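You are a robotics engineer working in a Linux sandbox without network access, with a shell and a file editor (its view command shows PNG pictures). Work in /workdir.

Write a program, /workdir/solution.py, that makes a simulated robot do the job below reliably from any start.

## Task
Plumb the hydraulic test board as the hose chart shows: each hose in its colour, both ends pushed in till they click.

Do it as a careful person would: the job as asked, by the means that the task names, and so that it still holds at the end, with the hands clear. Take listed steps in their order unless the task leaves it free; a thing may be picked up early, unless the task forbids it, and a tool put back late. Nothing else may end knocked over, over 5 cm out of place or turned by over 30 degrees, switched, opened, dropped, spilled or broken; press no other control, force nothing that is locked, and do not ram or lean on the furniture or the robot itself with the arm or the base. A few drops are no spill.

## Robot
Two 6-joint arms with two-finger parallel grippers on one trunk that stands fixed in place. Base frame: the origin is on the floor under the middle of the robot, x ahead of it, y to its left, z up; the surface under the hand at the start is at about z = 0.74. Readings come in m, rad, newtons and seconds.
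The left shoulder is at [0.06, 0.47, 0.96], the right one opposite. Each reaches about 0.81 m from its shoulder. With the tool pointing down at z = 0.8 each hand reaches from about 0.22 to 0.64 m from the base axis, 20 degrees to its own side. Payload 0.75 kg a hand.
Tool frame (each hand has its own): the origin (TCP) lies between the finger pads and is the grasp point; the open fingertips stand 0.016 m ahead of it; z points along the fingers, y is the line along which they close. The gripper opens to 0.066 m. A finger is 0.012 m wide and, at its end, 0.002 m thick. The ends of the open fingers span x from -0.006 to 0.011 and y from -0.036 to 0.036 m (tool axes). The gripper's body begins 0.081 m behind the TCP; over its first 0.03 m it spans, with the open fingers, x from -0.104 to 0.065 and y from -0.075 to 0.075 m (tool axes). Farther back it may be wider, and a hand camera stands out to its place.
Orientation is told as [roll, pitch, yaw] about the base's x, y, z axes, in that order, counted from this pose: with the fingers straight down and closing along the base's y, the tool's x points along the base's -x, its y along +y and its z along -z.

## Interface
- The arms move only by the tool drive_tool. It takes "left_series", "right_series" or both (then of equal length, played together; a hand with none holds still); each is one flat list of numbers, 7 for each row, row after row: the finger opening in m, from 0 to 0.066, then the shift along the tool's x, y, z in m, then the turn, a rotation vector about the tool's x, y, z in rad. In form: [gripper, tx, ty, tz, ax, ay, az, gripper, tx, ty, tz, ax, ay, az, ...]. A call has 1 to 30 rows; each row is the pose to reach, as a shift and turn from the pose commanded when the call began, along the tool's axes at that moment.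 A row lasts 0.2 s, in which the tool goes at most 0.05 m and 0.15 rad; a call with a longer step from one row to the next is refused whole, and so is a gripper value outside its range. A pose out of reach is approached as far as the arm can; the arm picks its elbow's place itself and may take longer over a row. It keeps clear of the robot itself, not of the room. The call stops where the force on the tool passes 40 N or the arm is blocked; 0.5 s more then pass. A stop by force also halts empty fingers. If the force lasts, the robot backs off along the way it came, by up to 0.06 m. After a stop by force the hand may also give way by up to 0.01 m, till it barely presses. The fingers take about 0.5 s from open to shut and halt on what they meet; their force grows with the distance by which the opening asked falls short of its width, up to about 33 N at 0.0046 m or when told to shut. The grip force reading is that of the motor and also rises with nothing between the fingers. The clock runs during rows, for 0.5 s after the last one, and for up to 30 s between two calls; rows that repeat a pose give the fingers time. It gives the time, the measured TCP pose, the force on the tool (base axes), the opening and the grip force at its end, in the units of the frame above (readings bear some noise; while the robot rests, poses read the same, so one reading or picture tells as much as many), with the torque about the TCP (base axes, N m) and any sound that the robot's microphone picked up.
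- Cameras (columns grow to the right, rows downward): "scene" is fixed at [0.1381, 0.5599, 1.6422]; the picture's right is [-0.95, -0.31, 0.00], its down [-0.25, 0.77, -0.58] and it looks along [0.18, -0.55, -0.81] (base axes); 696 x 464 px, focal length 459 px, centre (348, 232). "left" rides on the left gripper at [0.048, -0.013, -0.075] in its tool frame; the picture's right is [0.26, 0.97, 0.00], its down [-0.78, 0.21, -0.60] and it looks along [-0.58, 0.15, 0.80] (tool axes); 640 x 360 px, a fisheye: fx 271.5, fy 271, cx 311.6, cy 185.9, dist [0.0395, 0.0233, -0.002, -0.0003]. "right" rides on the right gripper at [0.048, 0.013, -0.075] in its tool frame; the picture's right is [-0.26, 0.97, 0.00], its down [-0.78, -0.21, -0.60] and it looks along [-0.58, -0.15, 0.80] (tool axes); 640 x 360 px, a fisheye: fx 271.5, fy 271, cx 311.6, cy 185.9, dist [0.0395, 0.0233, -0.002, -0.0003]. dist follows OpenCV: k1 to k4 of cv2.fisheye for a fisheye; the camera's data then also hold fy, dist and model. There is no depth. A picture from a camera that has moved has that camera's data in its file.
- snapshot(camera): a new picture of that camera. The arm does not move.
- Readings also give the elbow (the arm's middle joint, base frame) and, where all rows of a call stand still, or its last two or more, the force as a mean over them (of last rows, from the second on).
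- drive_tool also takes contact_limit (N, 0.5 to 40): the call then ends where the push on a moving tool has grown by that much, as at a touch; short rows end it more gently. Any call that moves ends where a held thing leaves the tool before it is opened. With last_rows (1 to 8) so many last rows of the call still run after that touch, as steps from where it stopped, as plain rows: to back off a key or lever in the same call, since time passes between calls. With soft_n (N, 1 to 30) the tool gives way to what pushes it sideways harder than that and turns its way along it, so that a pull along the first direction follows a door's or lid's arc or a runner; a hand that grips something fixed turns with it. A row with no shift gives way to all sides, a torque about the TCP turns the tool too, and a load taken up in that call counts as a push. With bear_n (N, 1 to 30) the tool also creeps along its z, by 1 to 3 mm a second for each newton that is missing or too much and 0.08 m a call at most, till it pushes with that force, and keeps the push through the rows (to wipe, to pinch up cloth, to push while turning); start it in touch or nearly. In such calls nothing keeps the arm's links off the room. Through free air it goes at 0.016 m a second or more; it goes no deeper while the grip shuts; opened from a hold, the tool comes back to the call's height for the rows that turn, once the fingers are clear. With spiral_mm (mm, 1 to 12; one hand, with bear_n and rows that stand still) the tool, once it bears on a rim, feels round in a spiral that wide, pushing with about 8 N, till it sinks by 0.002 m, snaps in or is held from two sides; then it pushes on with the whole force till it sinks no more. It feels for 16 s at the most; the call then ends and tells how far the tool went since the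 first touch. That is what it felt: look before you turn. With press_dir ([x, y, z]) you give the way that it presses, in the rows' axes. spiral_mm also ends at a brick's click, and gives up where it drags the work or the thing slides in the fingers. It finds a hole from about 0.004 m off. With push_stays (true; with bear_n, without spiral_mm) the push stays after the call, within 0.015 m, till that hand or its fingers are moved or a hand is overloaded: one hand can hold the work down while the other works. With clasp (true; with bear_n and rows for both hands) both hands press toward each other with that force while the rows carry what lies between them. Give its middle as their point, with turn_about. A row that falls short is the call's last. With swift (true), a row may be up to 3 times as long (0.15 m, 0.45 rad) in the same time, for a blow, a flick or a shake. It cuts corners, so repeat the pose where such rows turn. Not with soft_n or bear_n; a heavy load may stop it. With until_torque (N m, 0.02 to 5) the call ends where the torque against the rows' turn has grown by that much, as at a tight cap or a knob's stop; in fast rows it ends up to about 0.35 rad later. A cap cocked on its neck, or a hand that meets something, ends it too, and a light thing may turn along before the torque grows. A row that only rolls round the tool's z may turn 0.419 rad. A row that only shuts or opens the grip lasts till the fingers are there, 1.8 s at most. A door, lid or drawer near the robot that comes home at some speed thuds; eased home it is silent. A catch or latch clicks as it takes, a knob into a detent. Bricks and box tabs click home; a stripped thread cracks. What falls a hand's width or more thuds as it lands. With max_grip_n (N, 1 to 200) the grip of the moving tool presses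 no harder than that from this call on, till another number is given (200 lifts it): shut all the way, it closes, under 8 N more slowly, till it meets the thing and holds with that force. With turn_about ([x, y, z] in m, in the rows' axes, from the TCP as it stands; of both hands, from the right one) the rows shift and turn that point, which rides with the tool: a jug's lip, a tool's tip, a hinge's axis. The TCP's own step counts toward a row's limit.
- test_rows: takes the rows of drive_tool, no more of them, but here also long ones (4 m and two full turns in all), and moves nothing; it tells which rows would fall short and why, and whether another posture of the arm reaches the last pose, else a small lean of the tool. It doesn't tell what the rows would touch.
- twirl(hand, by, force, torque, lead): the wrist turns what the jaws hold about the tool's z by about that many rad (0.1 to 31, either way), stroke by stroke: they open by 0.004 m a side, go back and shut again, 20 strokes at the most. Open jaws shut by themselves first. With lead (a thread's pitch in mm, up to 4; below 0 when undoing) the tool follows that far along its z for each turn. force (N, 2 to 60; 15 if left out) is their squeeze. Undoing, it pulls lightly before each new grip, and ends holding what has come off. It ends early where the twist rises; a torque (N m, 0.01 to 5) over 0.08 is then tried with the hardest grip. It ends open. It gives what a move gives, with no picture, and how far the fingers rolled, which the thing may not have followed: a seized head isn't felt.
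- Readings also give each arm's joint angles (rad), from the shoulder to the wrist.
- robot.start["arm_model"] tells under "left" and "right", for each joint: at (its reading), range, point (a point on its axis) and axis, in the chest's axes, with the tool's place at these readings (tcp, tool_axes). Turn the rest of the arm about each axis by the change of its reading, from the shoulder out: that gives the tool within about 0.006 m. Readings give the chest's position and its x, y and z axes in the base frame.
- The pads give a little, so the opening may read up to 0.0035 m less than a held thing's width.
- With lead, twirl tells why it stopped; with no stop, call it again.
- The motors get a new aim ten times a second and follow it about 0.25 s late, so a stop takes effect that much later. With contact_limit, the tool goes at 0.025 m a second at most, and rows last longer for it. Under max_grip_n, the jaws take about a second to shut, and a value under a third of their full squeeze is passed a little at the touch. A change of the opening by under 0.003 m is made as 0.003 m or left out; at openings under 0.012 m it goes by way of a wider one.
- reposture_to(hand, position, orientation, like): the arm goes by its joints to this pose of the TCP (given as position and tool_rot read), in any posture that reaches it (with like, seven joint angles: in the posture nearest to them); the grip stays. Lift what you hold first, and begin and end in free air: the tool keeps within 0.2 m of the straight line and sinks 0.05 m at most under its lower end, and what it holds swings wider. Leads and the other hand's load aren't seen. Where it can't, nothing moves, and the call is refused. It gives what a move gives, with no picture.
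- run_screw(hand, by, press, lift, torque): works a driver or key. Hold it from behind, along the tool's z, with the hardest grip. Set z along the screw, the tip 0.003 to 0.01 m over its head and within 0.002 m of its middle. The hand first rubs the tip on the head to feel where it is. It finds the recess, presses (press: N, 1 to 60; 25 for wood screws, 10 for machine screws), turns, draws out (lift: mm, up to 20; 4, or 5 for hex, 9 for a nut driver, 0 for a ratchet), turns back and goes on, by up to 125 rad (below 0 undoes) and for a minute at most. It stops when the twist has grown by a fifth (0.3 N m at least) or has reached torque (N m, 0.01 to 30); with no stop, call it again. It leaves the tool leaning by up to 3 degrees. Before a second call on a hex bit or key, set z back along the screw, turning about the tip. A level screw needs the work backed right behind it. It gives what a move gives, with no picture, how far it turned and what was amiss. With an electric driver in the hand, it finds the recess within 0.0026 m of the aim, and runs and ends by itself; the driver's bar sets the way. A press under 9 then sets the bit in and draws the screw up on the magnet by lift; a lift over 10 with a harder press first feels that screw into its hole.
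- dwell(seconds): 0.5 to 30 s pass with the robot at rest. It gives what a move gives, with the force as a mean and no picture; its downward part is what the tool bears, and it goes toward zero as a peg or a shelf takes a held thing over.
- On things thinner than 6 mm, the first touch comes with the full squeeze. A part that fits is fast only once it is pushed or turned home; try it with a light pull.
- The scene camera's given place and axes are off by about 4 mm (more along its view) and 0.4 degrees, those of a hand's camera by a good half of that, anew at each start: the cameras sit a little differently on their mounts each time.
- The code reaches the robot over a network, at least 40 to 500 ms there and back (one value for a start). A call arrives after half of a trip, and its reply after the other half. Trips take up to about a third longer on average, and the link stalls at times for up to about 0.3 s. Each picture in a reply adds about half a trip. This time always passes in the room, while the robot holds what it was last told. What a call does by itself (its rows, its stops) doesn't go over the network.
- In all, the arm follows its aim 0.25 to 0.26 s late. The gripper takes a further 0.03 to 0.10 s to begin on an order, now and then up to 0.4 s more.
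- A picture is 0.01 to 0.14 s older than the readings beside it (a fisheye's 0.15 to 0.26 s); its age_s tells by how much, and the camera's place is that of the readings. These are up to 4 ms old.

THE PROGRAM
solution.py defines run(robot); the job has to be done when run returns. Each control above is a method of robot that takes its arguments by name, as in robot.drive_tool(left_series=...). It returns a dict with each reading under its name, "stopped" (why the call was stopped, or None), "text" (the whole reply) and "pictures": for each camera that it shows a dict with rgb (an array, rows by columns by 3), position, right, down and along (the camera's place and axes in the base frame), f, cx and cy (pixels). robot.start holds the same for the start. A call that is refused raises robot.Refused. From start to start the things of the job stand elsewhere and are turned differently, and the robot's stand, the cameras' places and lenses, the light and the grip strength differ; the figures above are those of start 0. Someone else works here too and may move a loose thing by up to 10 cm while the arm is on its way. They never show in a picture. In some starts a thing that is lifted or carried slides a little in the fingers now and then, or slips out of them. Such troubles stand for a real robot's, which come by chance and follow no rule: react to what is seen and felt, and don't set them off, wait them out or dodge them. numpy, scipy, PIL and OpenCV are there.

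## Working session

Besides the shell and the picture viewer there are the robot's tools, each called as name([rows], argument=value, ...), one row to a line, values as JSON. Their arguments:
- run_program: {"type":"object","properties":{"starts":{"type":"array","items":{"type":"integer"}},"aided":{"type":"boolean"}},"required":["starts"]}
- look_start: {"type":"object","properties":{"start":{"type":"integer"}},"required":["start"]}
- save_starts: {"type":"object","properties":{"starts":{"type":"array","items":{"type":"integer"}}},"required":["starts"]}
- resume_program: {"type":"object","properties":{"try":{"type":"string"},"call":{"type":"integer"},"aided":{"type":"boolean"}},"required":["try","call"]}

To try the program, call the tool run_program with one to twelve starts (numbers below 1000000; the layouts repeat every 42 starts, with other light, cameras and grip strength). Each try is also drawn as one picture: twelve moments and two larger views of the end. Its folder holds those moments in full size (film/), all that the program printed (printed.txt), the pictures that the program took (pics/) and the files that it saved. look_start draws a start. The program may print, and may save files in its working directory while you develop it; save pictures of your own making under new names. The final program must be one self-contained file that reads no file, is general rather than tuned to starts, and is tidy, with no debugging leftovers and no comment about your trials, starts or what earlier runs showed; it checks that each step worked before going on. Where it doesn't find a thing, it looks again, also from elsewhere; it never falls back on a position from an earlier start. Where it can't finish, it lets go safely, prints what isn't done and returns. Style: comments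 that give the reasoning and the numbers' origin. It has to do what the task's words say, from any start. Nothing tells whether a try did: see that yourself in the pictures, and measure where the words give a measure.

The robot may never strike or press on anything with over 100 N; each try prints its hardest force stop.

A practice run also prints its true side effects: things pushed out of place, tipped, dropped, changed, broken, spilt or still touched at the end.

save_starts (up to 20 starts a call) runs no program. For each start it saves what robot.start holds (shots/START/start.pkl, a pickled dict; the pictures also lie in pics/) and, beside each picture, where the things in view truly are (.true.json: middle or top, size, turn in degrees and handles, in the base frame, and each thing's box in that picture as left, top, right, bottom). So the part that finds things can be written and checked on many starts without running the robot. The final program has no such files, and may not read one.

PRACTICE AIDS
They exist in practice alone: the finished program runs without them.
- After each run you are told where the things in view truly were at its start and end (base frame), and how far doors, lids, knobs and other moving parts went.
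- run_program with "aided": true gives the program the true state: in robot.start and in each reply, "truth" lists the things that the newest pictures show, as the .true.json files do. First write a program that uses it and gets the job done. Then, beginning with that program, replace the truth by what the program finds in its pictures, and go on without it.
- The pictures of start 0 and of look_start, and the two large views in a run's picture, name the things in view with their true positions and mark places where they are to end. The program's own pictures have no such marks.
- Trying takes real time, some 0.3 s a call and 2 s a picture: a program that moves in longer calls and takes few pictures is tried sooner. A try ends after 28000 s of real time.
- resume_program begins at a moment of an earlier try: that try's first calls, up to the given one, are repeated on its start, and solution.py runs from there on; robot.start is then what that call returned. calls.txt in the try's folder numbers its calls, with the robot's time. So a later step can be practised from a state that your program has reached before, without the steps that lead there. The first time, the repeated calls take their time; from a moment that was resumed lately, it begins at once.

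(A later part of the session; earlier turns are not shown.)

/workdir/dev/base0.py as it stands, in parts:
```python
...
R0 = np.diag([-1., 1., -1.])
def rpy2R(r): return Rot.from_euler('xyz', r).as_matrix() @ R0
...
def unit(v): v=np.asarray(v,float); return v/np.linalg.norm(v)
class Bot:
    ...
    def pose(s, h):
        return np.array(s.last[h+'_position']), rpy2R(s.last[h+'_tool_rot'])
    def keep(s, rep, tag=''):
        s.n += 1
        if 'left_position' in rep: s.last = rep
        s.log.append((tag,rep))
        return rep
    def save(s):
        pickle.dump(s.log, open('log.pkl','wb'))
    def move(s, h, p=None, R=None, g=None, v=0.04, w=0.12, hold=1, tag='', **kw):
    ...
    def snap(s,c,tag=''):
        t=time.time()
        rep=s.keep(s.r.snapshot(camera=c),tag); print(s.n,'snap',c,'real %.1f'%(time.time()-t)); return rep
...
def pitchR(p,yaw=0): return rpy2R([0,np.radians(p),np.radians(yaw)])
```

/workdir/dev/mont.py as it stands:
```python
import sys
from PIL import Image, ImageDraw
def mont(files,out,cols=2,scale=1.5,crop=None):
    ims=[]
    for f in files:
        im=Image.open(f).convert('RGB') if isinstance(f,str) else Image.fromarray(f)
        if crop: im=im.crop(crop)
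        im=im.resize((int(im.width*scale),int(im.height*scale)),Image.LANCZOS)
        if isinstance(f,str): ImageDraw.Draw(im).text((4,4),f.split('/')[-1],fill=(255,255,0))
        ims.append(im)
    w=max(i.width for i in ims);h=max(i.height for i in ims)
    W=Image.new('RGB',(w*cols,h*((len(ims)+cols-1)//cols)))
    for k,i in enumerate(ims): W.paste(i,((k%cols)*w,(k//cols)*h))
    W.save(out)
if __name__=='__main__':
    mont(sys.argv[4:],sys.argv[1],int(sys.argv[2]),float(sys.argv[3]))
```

View /workdir/v/a.png

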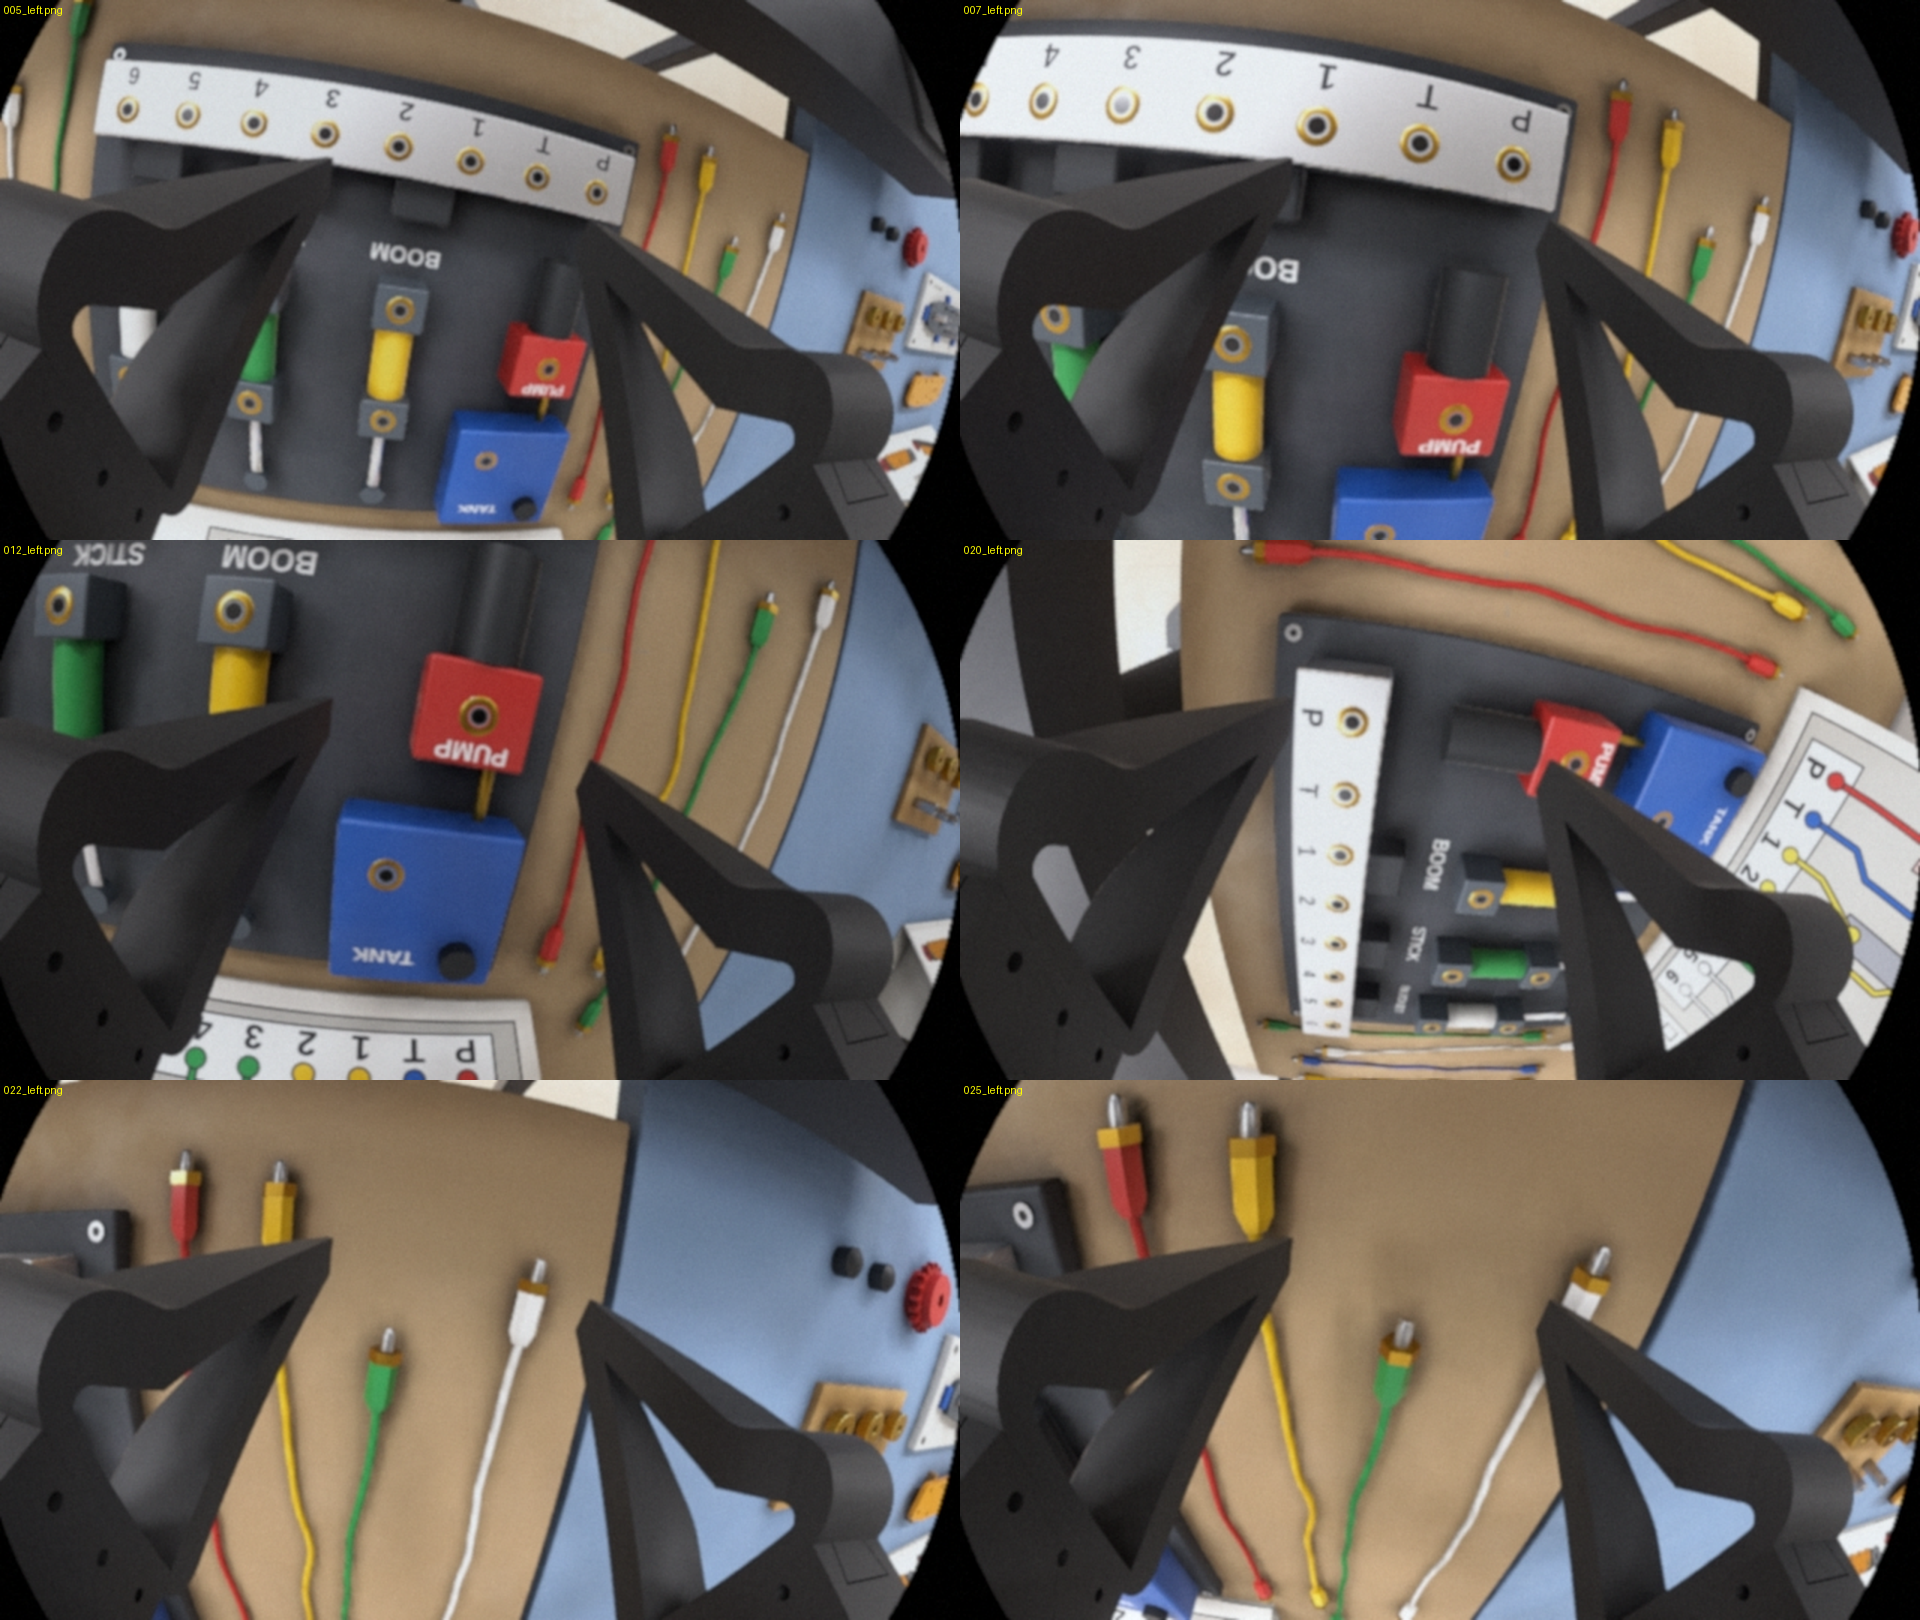

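```bash
cd /workdir; cat > dev/geo.py <<'EOF'
import numpy as np, json, pickle, cv2
from scipy.spatial.transform import Rotation as Rot
from scipy.optimize import least_squares
np.set_printoptions(precision=4, suppress=True, linewidth=200)
def rv(R): return Rot.from_matrix(R).as_rotvec()
def ex(v): return Rot.from_rotvec(v).as_matrix()
class Cam:
    def __init__(s,d,rgb=None):
        s.p=np.array(d['position'],float); R=np.array([d['right'],d['down'],d['along']],float).T
        u,_,vt=np.linalg.svd(R); s.R=u@vt
        s.fx=d['f']; s.fy=d.get('fy',d['f']); s.cx=d['cx']; s.cy=d['cy']; s.k=d.get('dist'); s.rgb=d.get('rgb',rgb); s.d=d
    def moved(s,x):
        import copy; c=copy.copy(s); c.p=s.p+x[:3]; c.R=ex(x[3:6])@s.R; return c
    def proj(s,P):
        q=(np.asarray(P,float)-s.p)@s.R
        if s.k is None: return np.stack([s.cx+s.fx*q[...,0]/q[...,2],s.cy+s.fy*q[...,1]/q[...,2]],-1)
        r=np.hypot(q[...,0],q[...,1])+1e-12; t=np.arctan2(r,q[...,2]); k=s.k; t2=t*t
        td=t*(1+t2*(k[0]+t2*(k[1]+t2*(k[2]+t2*k[3]))))
        return np.stack([s.cx+s.fx*td*q[...,0]/r,s.cy+s.fy*td*q[...,1]/r],-1)
    def ray(s,uv):
        uv=np.asarray(uv,float); a=(uv[...,0]-s.cx)/s.fx; b=(uv[...,1]-s.cy)/s.fy
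        if s.k is None: d=np.stack([a,b,np.ones_like(a)],-1); d/=np.linalg.norm(d,axis=-1,keepdims=True)
        else:
            td=np.hypot(a,b)+1e-12; t=td.copy(); k=s.k
            for _ in range(8):
                t2=t*t; t=td/(1+t2*(k[0]+t2*(k[1]+t2*(k[2]+t2*k[3]))))
            d=np.stack([np.sin(t)*a/td,np.sin(t)*b/td,np.cos(t)],-1)
        return d@s.R.T
    def onz(s,uv,z):
        d=s.ray(uv); return s.p+d*((z-s.p[2])/d[...,2])[...,None]
def load(f):
    f=f.replace('.png','')
    return Cam(json.load(open(f+'.json')),cv2.imread(f+'.png')[:,:,::-1].copy())
EOF
cat > dev/ba0.py <<'EOF'
from geo import *
P='../runs/003_start0/pics/'
obs={
 P+'005_left':(1.5,0,0,{'6':(128,109),'5':(187,115),'4':(254,123),'3':(325,134),'2':(399,147),'1':(470,161),'T':(538,177),'P':(597,192),'b1':(400,310),'b2':(382,421),'b4':(249,403),'pump':(548,369),'tank':(486,460),'r0':(669,152),'y0':(707,173),'g0':(729,261),'r1':(577,491)}),
 P+'007_left':(1.5,960,0,{'5':(975,98),'4':(1043,100),'3':(1122,105),'2':(1214,113),'1':(1317,126),'T':(1420,144),'P':(1514,164),'b1':(1231,344),'b2':(1233,487),'pump':(1456,419),'b3':(1054,319),'r0':(1620,113),'y0':(1671,141),'g0':(1703,257)}),
 P+'012_left':(1.5,0,540,{'b3':(58,604),'b1':(233,610),'pump':(479,716),'tank':(385,875),'g0':(763,621),'r1':(549,948)}),
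 P+'020_left':(1.5,960,540,{'P':(1352,722),'T':(1345,795),'1':(1340,855),'2':(1337,904),'3':(1334,943),'4':(1333,976),'5':(1332,1003),'6':(1331,1025),'b1':(1480,898),'b3':(1452,976),'b4':(1541,978),'b5':(1432,1027),'b6':(1509,1028),'pump':(1575,764),'r0':(1280,552),'r1':(1766,667),'y1':(1791,606),'g1':(1843,626)}),
 '../shots/0/pics/000_left':(2.5,0,0,{'b5':(328,116),'b6':(339,252),'b3':(489,129),'b4':(486,268),'b1':(665,151),'b2':(643,287),'pump':(855,239),'tank':(771,350),'P':(933,16),'r1':(906,424),'g0':(1167,139),'g1':(943,503)}),
 '../shots/0/pics/000_scene':(3.5,-280,-175,{'P':(887,875),'T':(907,821),'pump':(720,820),'tank':(632,756),'b1':(813,708),'b2':(712,680),'b3':(855,611),'b4':(758,587),'b5':(894,526),'r0':(930,1030),'r1':(478,900),'y0':(902,1093),'y1':(438,957),'g0':(770,1135),'g1':(342,945)})}
known={'r0':(0.249,0.219,0.746),'r1':(0.542,0.225,0.746),'y0':(0.253,0.259,0.746),'y1':(0.546,0.267,0.746),'g0':(0.315,0.306,0.746),'g1':(0.606,0.278,0.746)}
names=['P','T','1','2','3','4','5','6','pump','tank','b1','b2','b3','b4','b5','b6']
cams={f:load(f) for f in obs}
px={f:{k:((np.array(v)-[o[1],o[2]])/o[0]-0.5) for k,v in o[3].items()} for f,o in obs.items()}
X0=np.array([np.mean([cams[f].onz(px[f][n],0.775) for f in obs if n in px[f]],0) for n in names])
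def res(x):
    X=dict(zip(names,x[:48].reshape(-1,3))); X.update(known); r=[]
    for i,f in enumerate(obs):
        d=x[48+6*i:54+6*i]; c=cams[f].moved(d)
        for k,v in px[f].items(): r+=list((c.proj(X[k])-v)*(0.5 if k in known else 1))
        r+=list(d/([0.004]*3+[0.007]*3 if 'scene' in f else [0.02]*3+[0.1]*3)*0.5)
    return np.array(r)
s=least_squares(res,np.r_[X0.ravel(),np.zeros(6*len(obs))])
print(np.std(s.fun))
for n,X in zip(names,s.x[:48].reshape(-1,3)): print(n,X)
for i,f in enumerate(obs): d=s.x[48+6*i:54+6*i]; print(f,d[:3]*1000,np.degrees(d[3:]))
EOF
cd dev; python3 ba0.py
```

```text
0.27290396504228054
P [0.2972 0.1462 0.7807]
T [0.2972 0.108  0.7812]
1 [0.2968 0.0697 0.7803]
2 [0.2968 0.0315 0.7805]
3 [ 0.2963 -0.0073  0.7791]
4 [ 0.2958 -0.0457  0.7791]
5 [ 0.2954 -0.0848  0.7791]
6 [ 0.2951 -0.1231  0.7788]
pump [0.4082 0.1429 0.7803]
tank [0.4792 0.1172 0.7807]
b1 [0.3827 0.0466 0.7794]
b2 [0.4547 0.0461 0.7785]
b3 [ 0.3829 -0.0337  0.7803]
b4 [ 0.4551 -0.0355  0.7782]
b5 [ 0.3828 -0.1156  0.778 ]
b6 [ 0.4554 -0.1176  0.7773]
../runs/003_start0/pics/005_left [-9.4392 -6.7983 -9.2302] [ 4.5356 -4.9348 -2.6084]
../runs/003_start0/pics/007_left [-7.8384 -3.487  -9.1632] [ 4.7736 -4.1183 -4.3538]
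../runs/003_start0/pics/012_left [-6.0642 -6.0956 -5.9436] [ 5.3407 -4.5612 -3.2919]
../runs/003_start0/pics/020_left [ 4.221  -7.3629  2.8122] [ 4.0434 -4.1008 -4.8864]
../shots/0/pics/000_left [-6.4448 -5.3666 -4.687 ] [ 4.2326 -5.5162 -1.6568]
../shots/0/pics/000_scene [-5.3015  4.3342  7.0075] [-0.0682  0.1405 -0.2122]
```

```bash
cd /workdir; cat >> dev/base0.py <<'EOF'
def toolR(z, y):
    z=unit(z); y=np.asarray(y,float); y=unit(y-z*(y@z)); return np.array([np.cross(y,z),y,z]).T
def lookR(az, lean):
    "tool pointing to azimuth az, lean from vertical; fisheye on the low side"
    return rpy2R([0,-np.radians(lean),np.radians(az)])
def go(b,h,p,R,n=2,**kw):
    "closed loop on readings"
    p=np.asarray(p,float)
    for i in range(n):
        pm,Rm=b.pose(h); pc,Rc=b.cmd[h]
        if i==0: b.cmd[h]=(pm,Rm) if kw.pop('sync',False) else b.cmd[h]; b.move(h,p+b.off[h],R,**kw)
        else:
            b.off[h]=b.off[h]+(p-pm); b.move(h,p+b.off[h],R,**kw)
Bot.off={'left':np.zeros(3),'right':np.zeros(3)}
def pr(rep):
    print('\n'.join(l for l in rep['text'].split('\n') if not l.startswith(('left_','right_','chest','left j','right j'))))
def truth(rep,name):
    for t in rep.get('truth',[]):
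        if name in t['name']: print({k:v for k,v in t.items() if k!='box'})
EOF
cat > dev/e2.py <<'EOF'
def run(robot):
    b=Bot(robot); b.keep(robot.start,'start')
    for h in b.cmd: b.cmd[h]=(b.cmd[h][0],R0)
    E=ex(np.radians([4.5,-4.5,-3]))
    R=E.T@pitchR(36,1)
    b.move('right',[0.36,-0.10,0.88],lookR(70,45))
    b.move('left',[0.30,0.22,0.90],R,g=0.03)
    b.snap('right')
    go(b,'left',[0.256,0.219,0.79],R)
    b.snap('left'); b.snap('right')
    go(b,'left',[0.256,0.219,0.765],R)
    b.snap('left'); b.snap('right');b.snap('scene')
    b.save()
EOF
cat dev/base0.py dev/e2.py > solution.py
```

```text
(no output)
```

run_program(starts=[0], aided=true)

```text
start 0: the program ran to its end; ended at 15 s after 12 calls; force stops 0; side effects: none; picture: runs/004_start0/film.png
truly, at the start (base frame, m): red hose middle [0.396, 0.22, 0.743]; red hose end middle [0.249, 0.219, 0.746], turned -89.0 degrees; red hose end middle [0.542, 0.225, 0.746], turned -89.0 degrees; blue hose middle [0.411, -0.287, 0.743]; blue hose end middle [0.265, -0.282, 0.746], turned -91.0 degrees; blue hose end middle [0.558, -0.289, 0.746], turned -91.0 degrees; yellow hose middle [0.399, 0.265, 0.743]; yellow hose end middle [0.253, 0.259, 0.746], turned -89.0 degrees; yellow hose end middle [0.546, 0.267, 0.746], turned -88.0 degrees; yellow hose middle [0.416, -0.337, 0.743]; yellow hose end middle [0.27, -0.341, 0.746], turned -89.0 degrees; yellow hose end middle [0.562, -0.337, 0.746], turned -89.0 degrees; green hose middle [0.461, 0.29, 0.743]; green hose end middle [0.315, 0.306, 0.746], turned -96.0 degrees; green hose end middle [0.606, 0.278, 0.746], turned -96.0 degrees; green hose middle [0.379, -0.196, 0.743]
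truly, at the end (base frame, m): red hose middle [0.396, 0.22, 0.743]; red hose end middle [0.249, 0.22, 0.746], turned -89.0 degrees; red hose end middle [0.542, 0.225, 0.746], turned -89.0 degrees; blue hose middle [0.411, -0.287, 0.743]; blue hose end middle [0.265, -0.282, 0.746], turned -91.0 degrees; blue hose end middle [0.558, -0.289, 0.746], turned -91.0 degrees; yellow hose middle [0.399, 0.265, 0.743]; yellow hose end middle [0.253, 0.259, 0.746], turned -89.0 degrees; yellow hose end middle [0.546, 0.267, 0.746], turned -88.0 degrees; yellow hose middle [0.416, -0.337, 0.743]; yellow hose end middle [0.27, -0.341, 0.746], turned -89.0 degrees; yellow hose end middle [0.562, -0.337, 0.746], turned -89.0 degrees; green hose middle [0.461, 0.29, 0.743]; green hose end middle [0.315, 0.306, 0.746], turned -96.0 degrees; green hose end middle [0.606, 0.278, 0.746], turned -96.0 degrees; green hose middle [0.379, -0.196, 0.743]
2  right t 3.4 real 2.1 err [-2.8  0.7  3.3] [-0.3596 -0.0873  0.501 ] F [1.0, 0.1, 4.3] w 0.0661 stop None []
3  left t 5.7 real 1.8 err [ 2.1 -0.2  5.5] [ 0.0358 -0.5695 -0.12  ] F [0.0, -0.5, 2.0] w 0.0301 stop None []
4 snap right real 2.2
5  left t 7.9 real 1.1 err [3.  1.3 7.2] [ 0.0335 -0.283  -0.1201] F [1.3, -0.4, 4.5] w 0.0301 stop None []
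6  left t 9.2 real 0.8 err [3.3 0.3 5.7] [-0.0104 -0.2833 -0.1975] F [2.7, -2.1, 3.9] w 0.0301 stop None []
7 snap left real 1.6
8 snap right real 1.7
9  left t 11.8 real 1.2 err [-1.2  1.3  4.9] [ 0.2898  0.235  -0.2297] F [-4.6, 4.0, 4.5] w 0.0301 stop None []
10  left t 13.2 real 1.3 err [-2.2  0.3  4.6] [ 0.1165  0.2332 -0.3095] F [-6.1, 3.7, 2.2] w 0.0301 stop None []
11 snap left real 1.5
12 snap right real 1.7
13 snap scene real 1.1
```

```bash
cd /workdir; P=runs/004_start0/pics; ls $P/*.png; python3 dev/mont.py v/a.png 2 1.4 $(ls $P/*.png | grep -v 000_)
```

```text
runs/004_start0/pics/000_left.png
runs/004_start0/pics/000_right.png
runs/004_start0/pics/000_scene.png
runs/004_start0/pics/004_right.png
runs/004_start0/pics/007_left.png
runs/004_start0/pics/008_right.png
runs/004_start0/pics/012_left.png
runs/004_start0/pics/013_right.png
runs/004_start0/pics/014_scene.png
```

View /workdir/v/a.png

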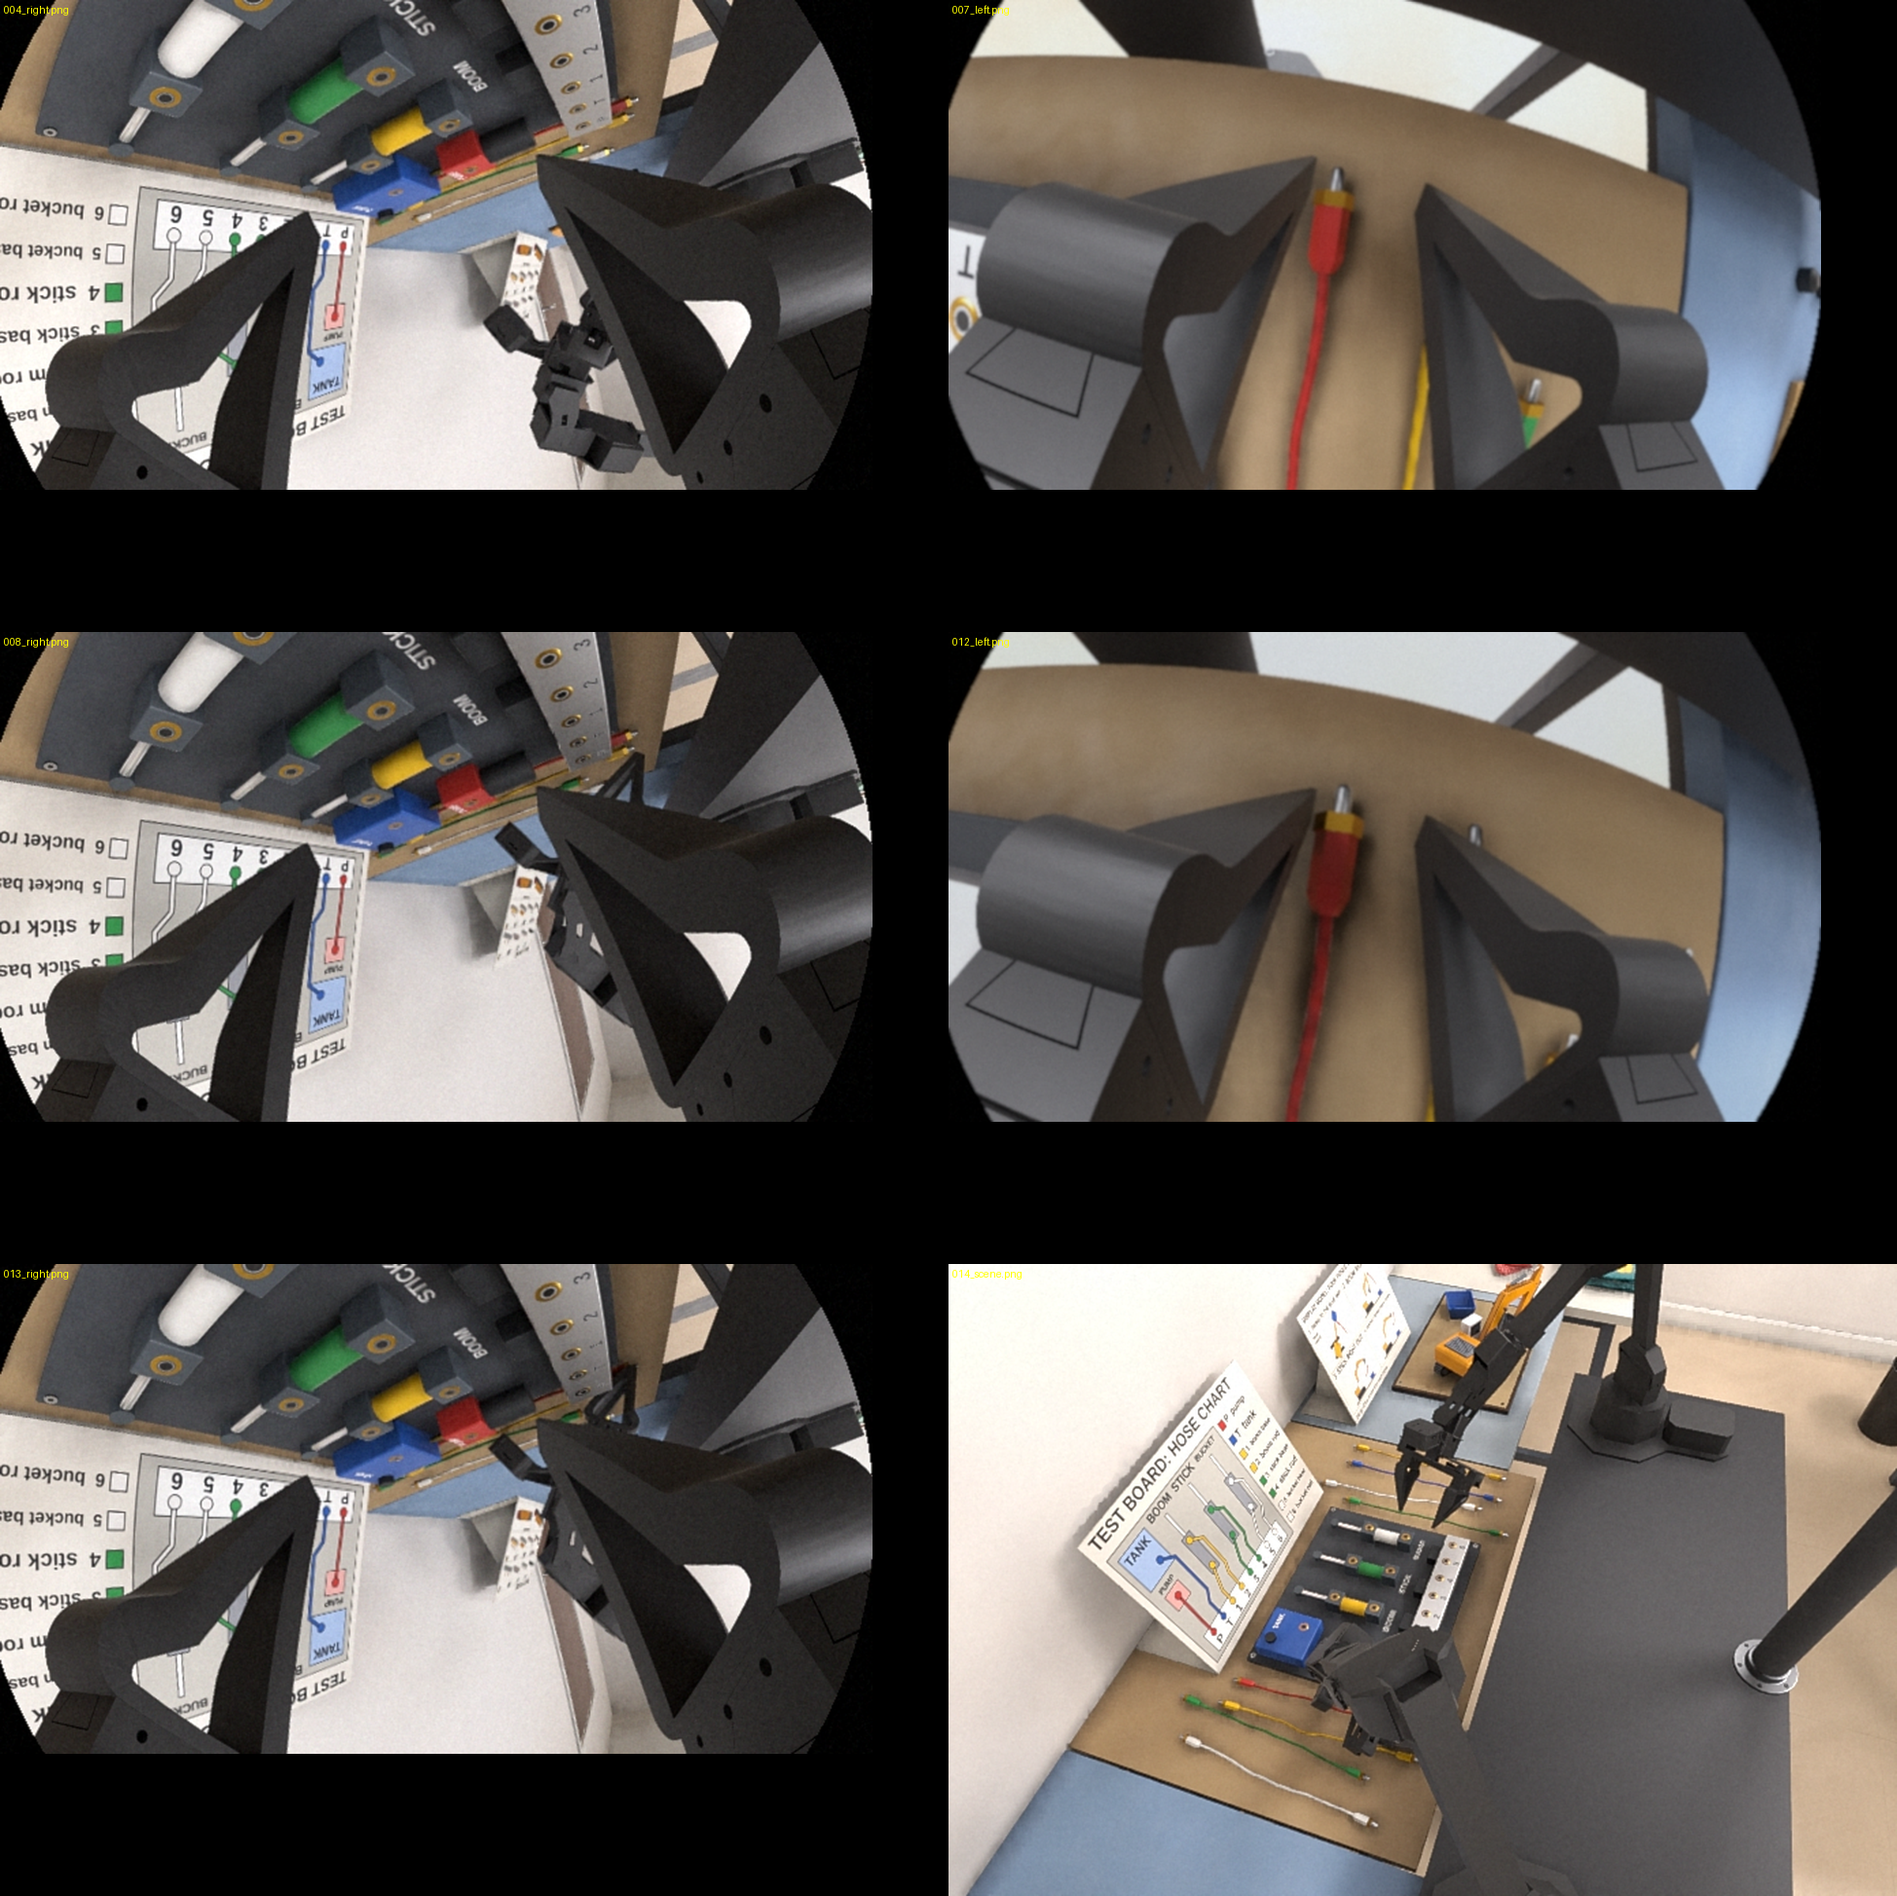

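```bash
cd /workdir; cat > dev/e3.py <<'EOF'
def run(robot):
    b=Bot(robot); b.keep(robot.start,'start')
    E=ex(np.radians([4.5,-4.5,-3]))
    p,R=b.pose('left')
    b.g['left']=0.03
    b.move('right',[0.40,-0.06,0.84],lookR(80,75))
    b.move('left',p+[-0.004,-0.004,0],R)
    b.move('left',p+[-0.004,-0.004,-0.03],R,v=0.004,contact_limit=4); pr(b.last)
    b.cmd['left']=b.pose('left')
    b.snap('left')
    b.move('left',g=0.0,hold=3)
    b.snap('left')
    p,R=b.pose('left')
    b.move('left',p+[0.03,0,0.10],R)
    b.snap('left'); b.snap('scene')
    b.move('left',[0.36,0.17,0.90],E.T@lookR(-45,54))
    b.snap('left'); b.snap('right'); truth(b.snap('scene'),'red')
    b.save()
EOF
cat dev/base0.py dev/e3.py > solution.py
```

```text
(no output)
```

resume_program(try="runs/004_start0", call=9, aided=true)

```text
start 0: the program ran to its end; ended at 30 s after 13 calls; force stops 0; side effects: hose red a is still touched; picture: runs/005_start0/film.png
truly, at the start (base frame, m): red hose middle [0.396, 0.22, 0.743]; red hose end middle [0.249, 0.219, 0.746], turned -89.0 degrees; red hose end middle [0.542, 0.225, 0.746], turned -89.0 degrees; blue hose middle [0.411, -0.287, 0.743]; blue hose end middle [0.265, -0.282, 0.746], turned -91.0 degrees; blue hose end middle [0.558, -0.289, 0.746], turned -91.0 degrees; yellow hose middle [0.399, 0.265, 0.743]; yellow hose end middle [0.253, 0.259, 0.746], turned -89.0 degrees; yellow hose end middle [0.546, 0.267, 0.746], turned -88.0 degrees; yellow hose middle [0.416, -0.337, 0.743]; yellow hose end middle [0.27, -0.341, 0.746], turned -89.0 degrees; yellow hose end middle [0.562, -0.337, 0.746], turned -89.0 degrees; green hose middle [0.461, 0.29, 0.743]; green hose end middle [0.315,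 0.306, 0.746], turned -96.0 degrees; green hose end middle [0.606, 0.278, 0.746], turned -96.0 degrees; green hose middle [0.379, -0.196, 0.743]
truly, at the end (base frame, m): red hose middle [0.434, 0.162, 0.863]; red hose end middle [0.348, 0.157, 0.889], turned -101.0 degrees; red hose end middle [0.514, 0.199, 0.754], turned -31.0 degrees; blue hose middle [0.411, -0.287, 0.743]; blue hose end middle [0.265, -0.282, 0.746], turned -91.0 degrees; blue hose end middle [0.558, -0.289, 0.746], turned -91.0 degrees; yellow hose middle [0.399, 0.265, 0.743]; yellow hose end middle [0.253, 0.259, 0.746], turned -89.0 degrees; yellow hose end middle [0.546, 0.267, 0.746], turned -88.0 degrees; yellow hose middle [0.416, -0.337, 0.743]; yellow hose end middle [0.27, -0.341, 0.746], turned -89.0 degrees; yellow hose end middle [0.562, -0.337, 0.746], turned -89.0 degrees; green hose middle [0.461, 0.29, 0.743]; green hose end middle [0.315, 0.306, 0.746], turned -96.0 degrees; green hose end middle [0.606, 0.278, 0.746], turned -96.0 degrees; green hose middle [0.379, -0.196, 0.743]
2  right t 15.2 real 1.2 err [-1.3 -0.2 -1.5] [-0.6861  0.6752  0.0275] F [-6.4, -4.7, 6.2] w 0.0661 stop None []
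3  left t 16.5 real 0.7 err [2.3 1.9 0. ] [-0.0005  0.1146 -0.1146] F [-1.2, 1.8, 3.6] w 0.0301 stop None []
4  left t 18.1 real 0.7 err [ 1.2  2.4 26.5] [0.2144 0.288  0.0415] F [0.6, 0.0, -3.9] w 0.0301 stop stopped in row 3 (left hand): the force on the tool changed by as much as was asked; the commanded pose now lies on the row's line, as far along as the tool got []
t: 18.1
stopped in row 3 (left hand): the force on the tool changed by as much as was asked; the commanded pose now lies on the row's line, as far along as the tool got
5 snap left real 1.8
6  left t 20.5 real 1.4 err [ 0.  -0.2  0.2] [0. 0. 0.] F [0.0, 1.0, -0.7] w 0.0121 stop None []
7 snap left real 1.7
8  left t 22.8 real 1.9 err [-5.3  0.7 -2.8] [ 0.2066  0.8042 -0.0752] F [-0.2, -0.7, -8.2] w 0.0121 stop None []
9 snap left real 1.6
10 snap scene real 1.3
11  left t 27.9 real 4.6 err [-9.9  5.1 -4.1] [ 4.9259 12.1404  3.4907] F [6.8, -6.6, -2.1] w 0.0121 stop None []
12 snap left real 1.8
13 snap right real 2.1
14 snap scene real 1.2
{'name': 'red hose', 'centre': [0.434, 0.162, 0.863], 'corners': [[0.351, 0.156, 0.905], [0.351, 0.156, 0.905], [0.505, 0.192, 0.767], [0.505, 0.192, 0.767]], 'top_z': 0.929}
{'name': 'red hose end', 'centre': [0.348, 0.157, 0.889], 'size': [0.012, 0.014, 0.036], 'yaw': -101.0, 'tilt': 11, 'foot_top_z': [0.869, 0.908]}
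{'name': 'red hose end', 'centre': [0.514, 0.199, 0.754], 'size': [0.012, 0.014, 0.036], 'yaw': -31.0, 'tilt': 43, 'foot_top_z': [0.735, 0.773]}
```

```bash
cd /workdir; P=runs/005_start0/pics; python3 dev/mont.py v/a.png 3 1.0 $(ls $P/*.png | tail -8) runs/005_start0/film/11*; python3 -c "
import pickle
for t,r in pickle.load(open('runs/005_start0/log.pkl','rb')):
    if 'left_joint angles' in r: print(r['left_joint angles'],r['left_position'])
"
```

```text
[0.62, 0.653, 0.0, 1.888, 0.513, 1.21, 0.323] [0.2551, 0.2182, 0.7647]
[0.62, 0.653, 0.0, 1.887, 0.513, 1.211, 0.323] [0.2553, 0.2182, 0.7647]
[0.627, 0.653, 0.0, 1.887, 0.517, 1.211, 0.328] [0.2534, 0.2161, 0.7647]
[0.627, 0.663, 0.0, 1.887, 0.518, 1.204, 0.326] [0.2523, 0.2166, 0.7612]
[0.627, 0.663, 0.0, 1.887, 0.518, 1.204, 0.326] [0.2523, 0.2164, 0.7614]
[0.59, 0.478, 0.0, 1.789, 0.466, 1.48, 0.443] [0.277, 0.2171, 0.8586]
[0.771, 0.035, 0.0, 2.332, 0.846, 0.061, -0.628] [0.3501, 0.1751, 0.8959]
```

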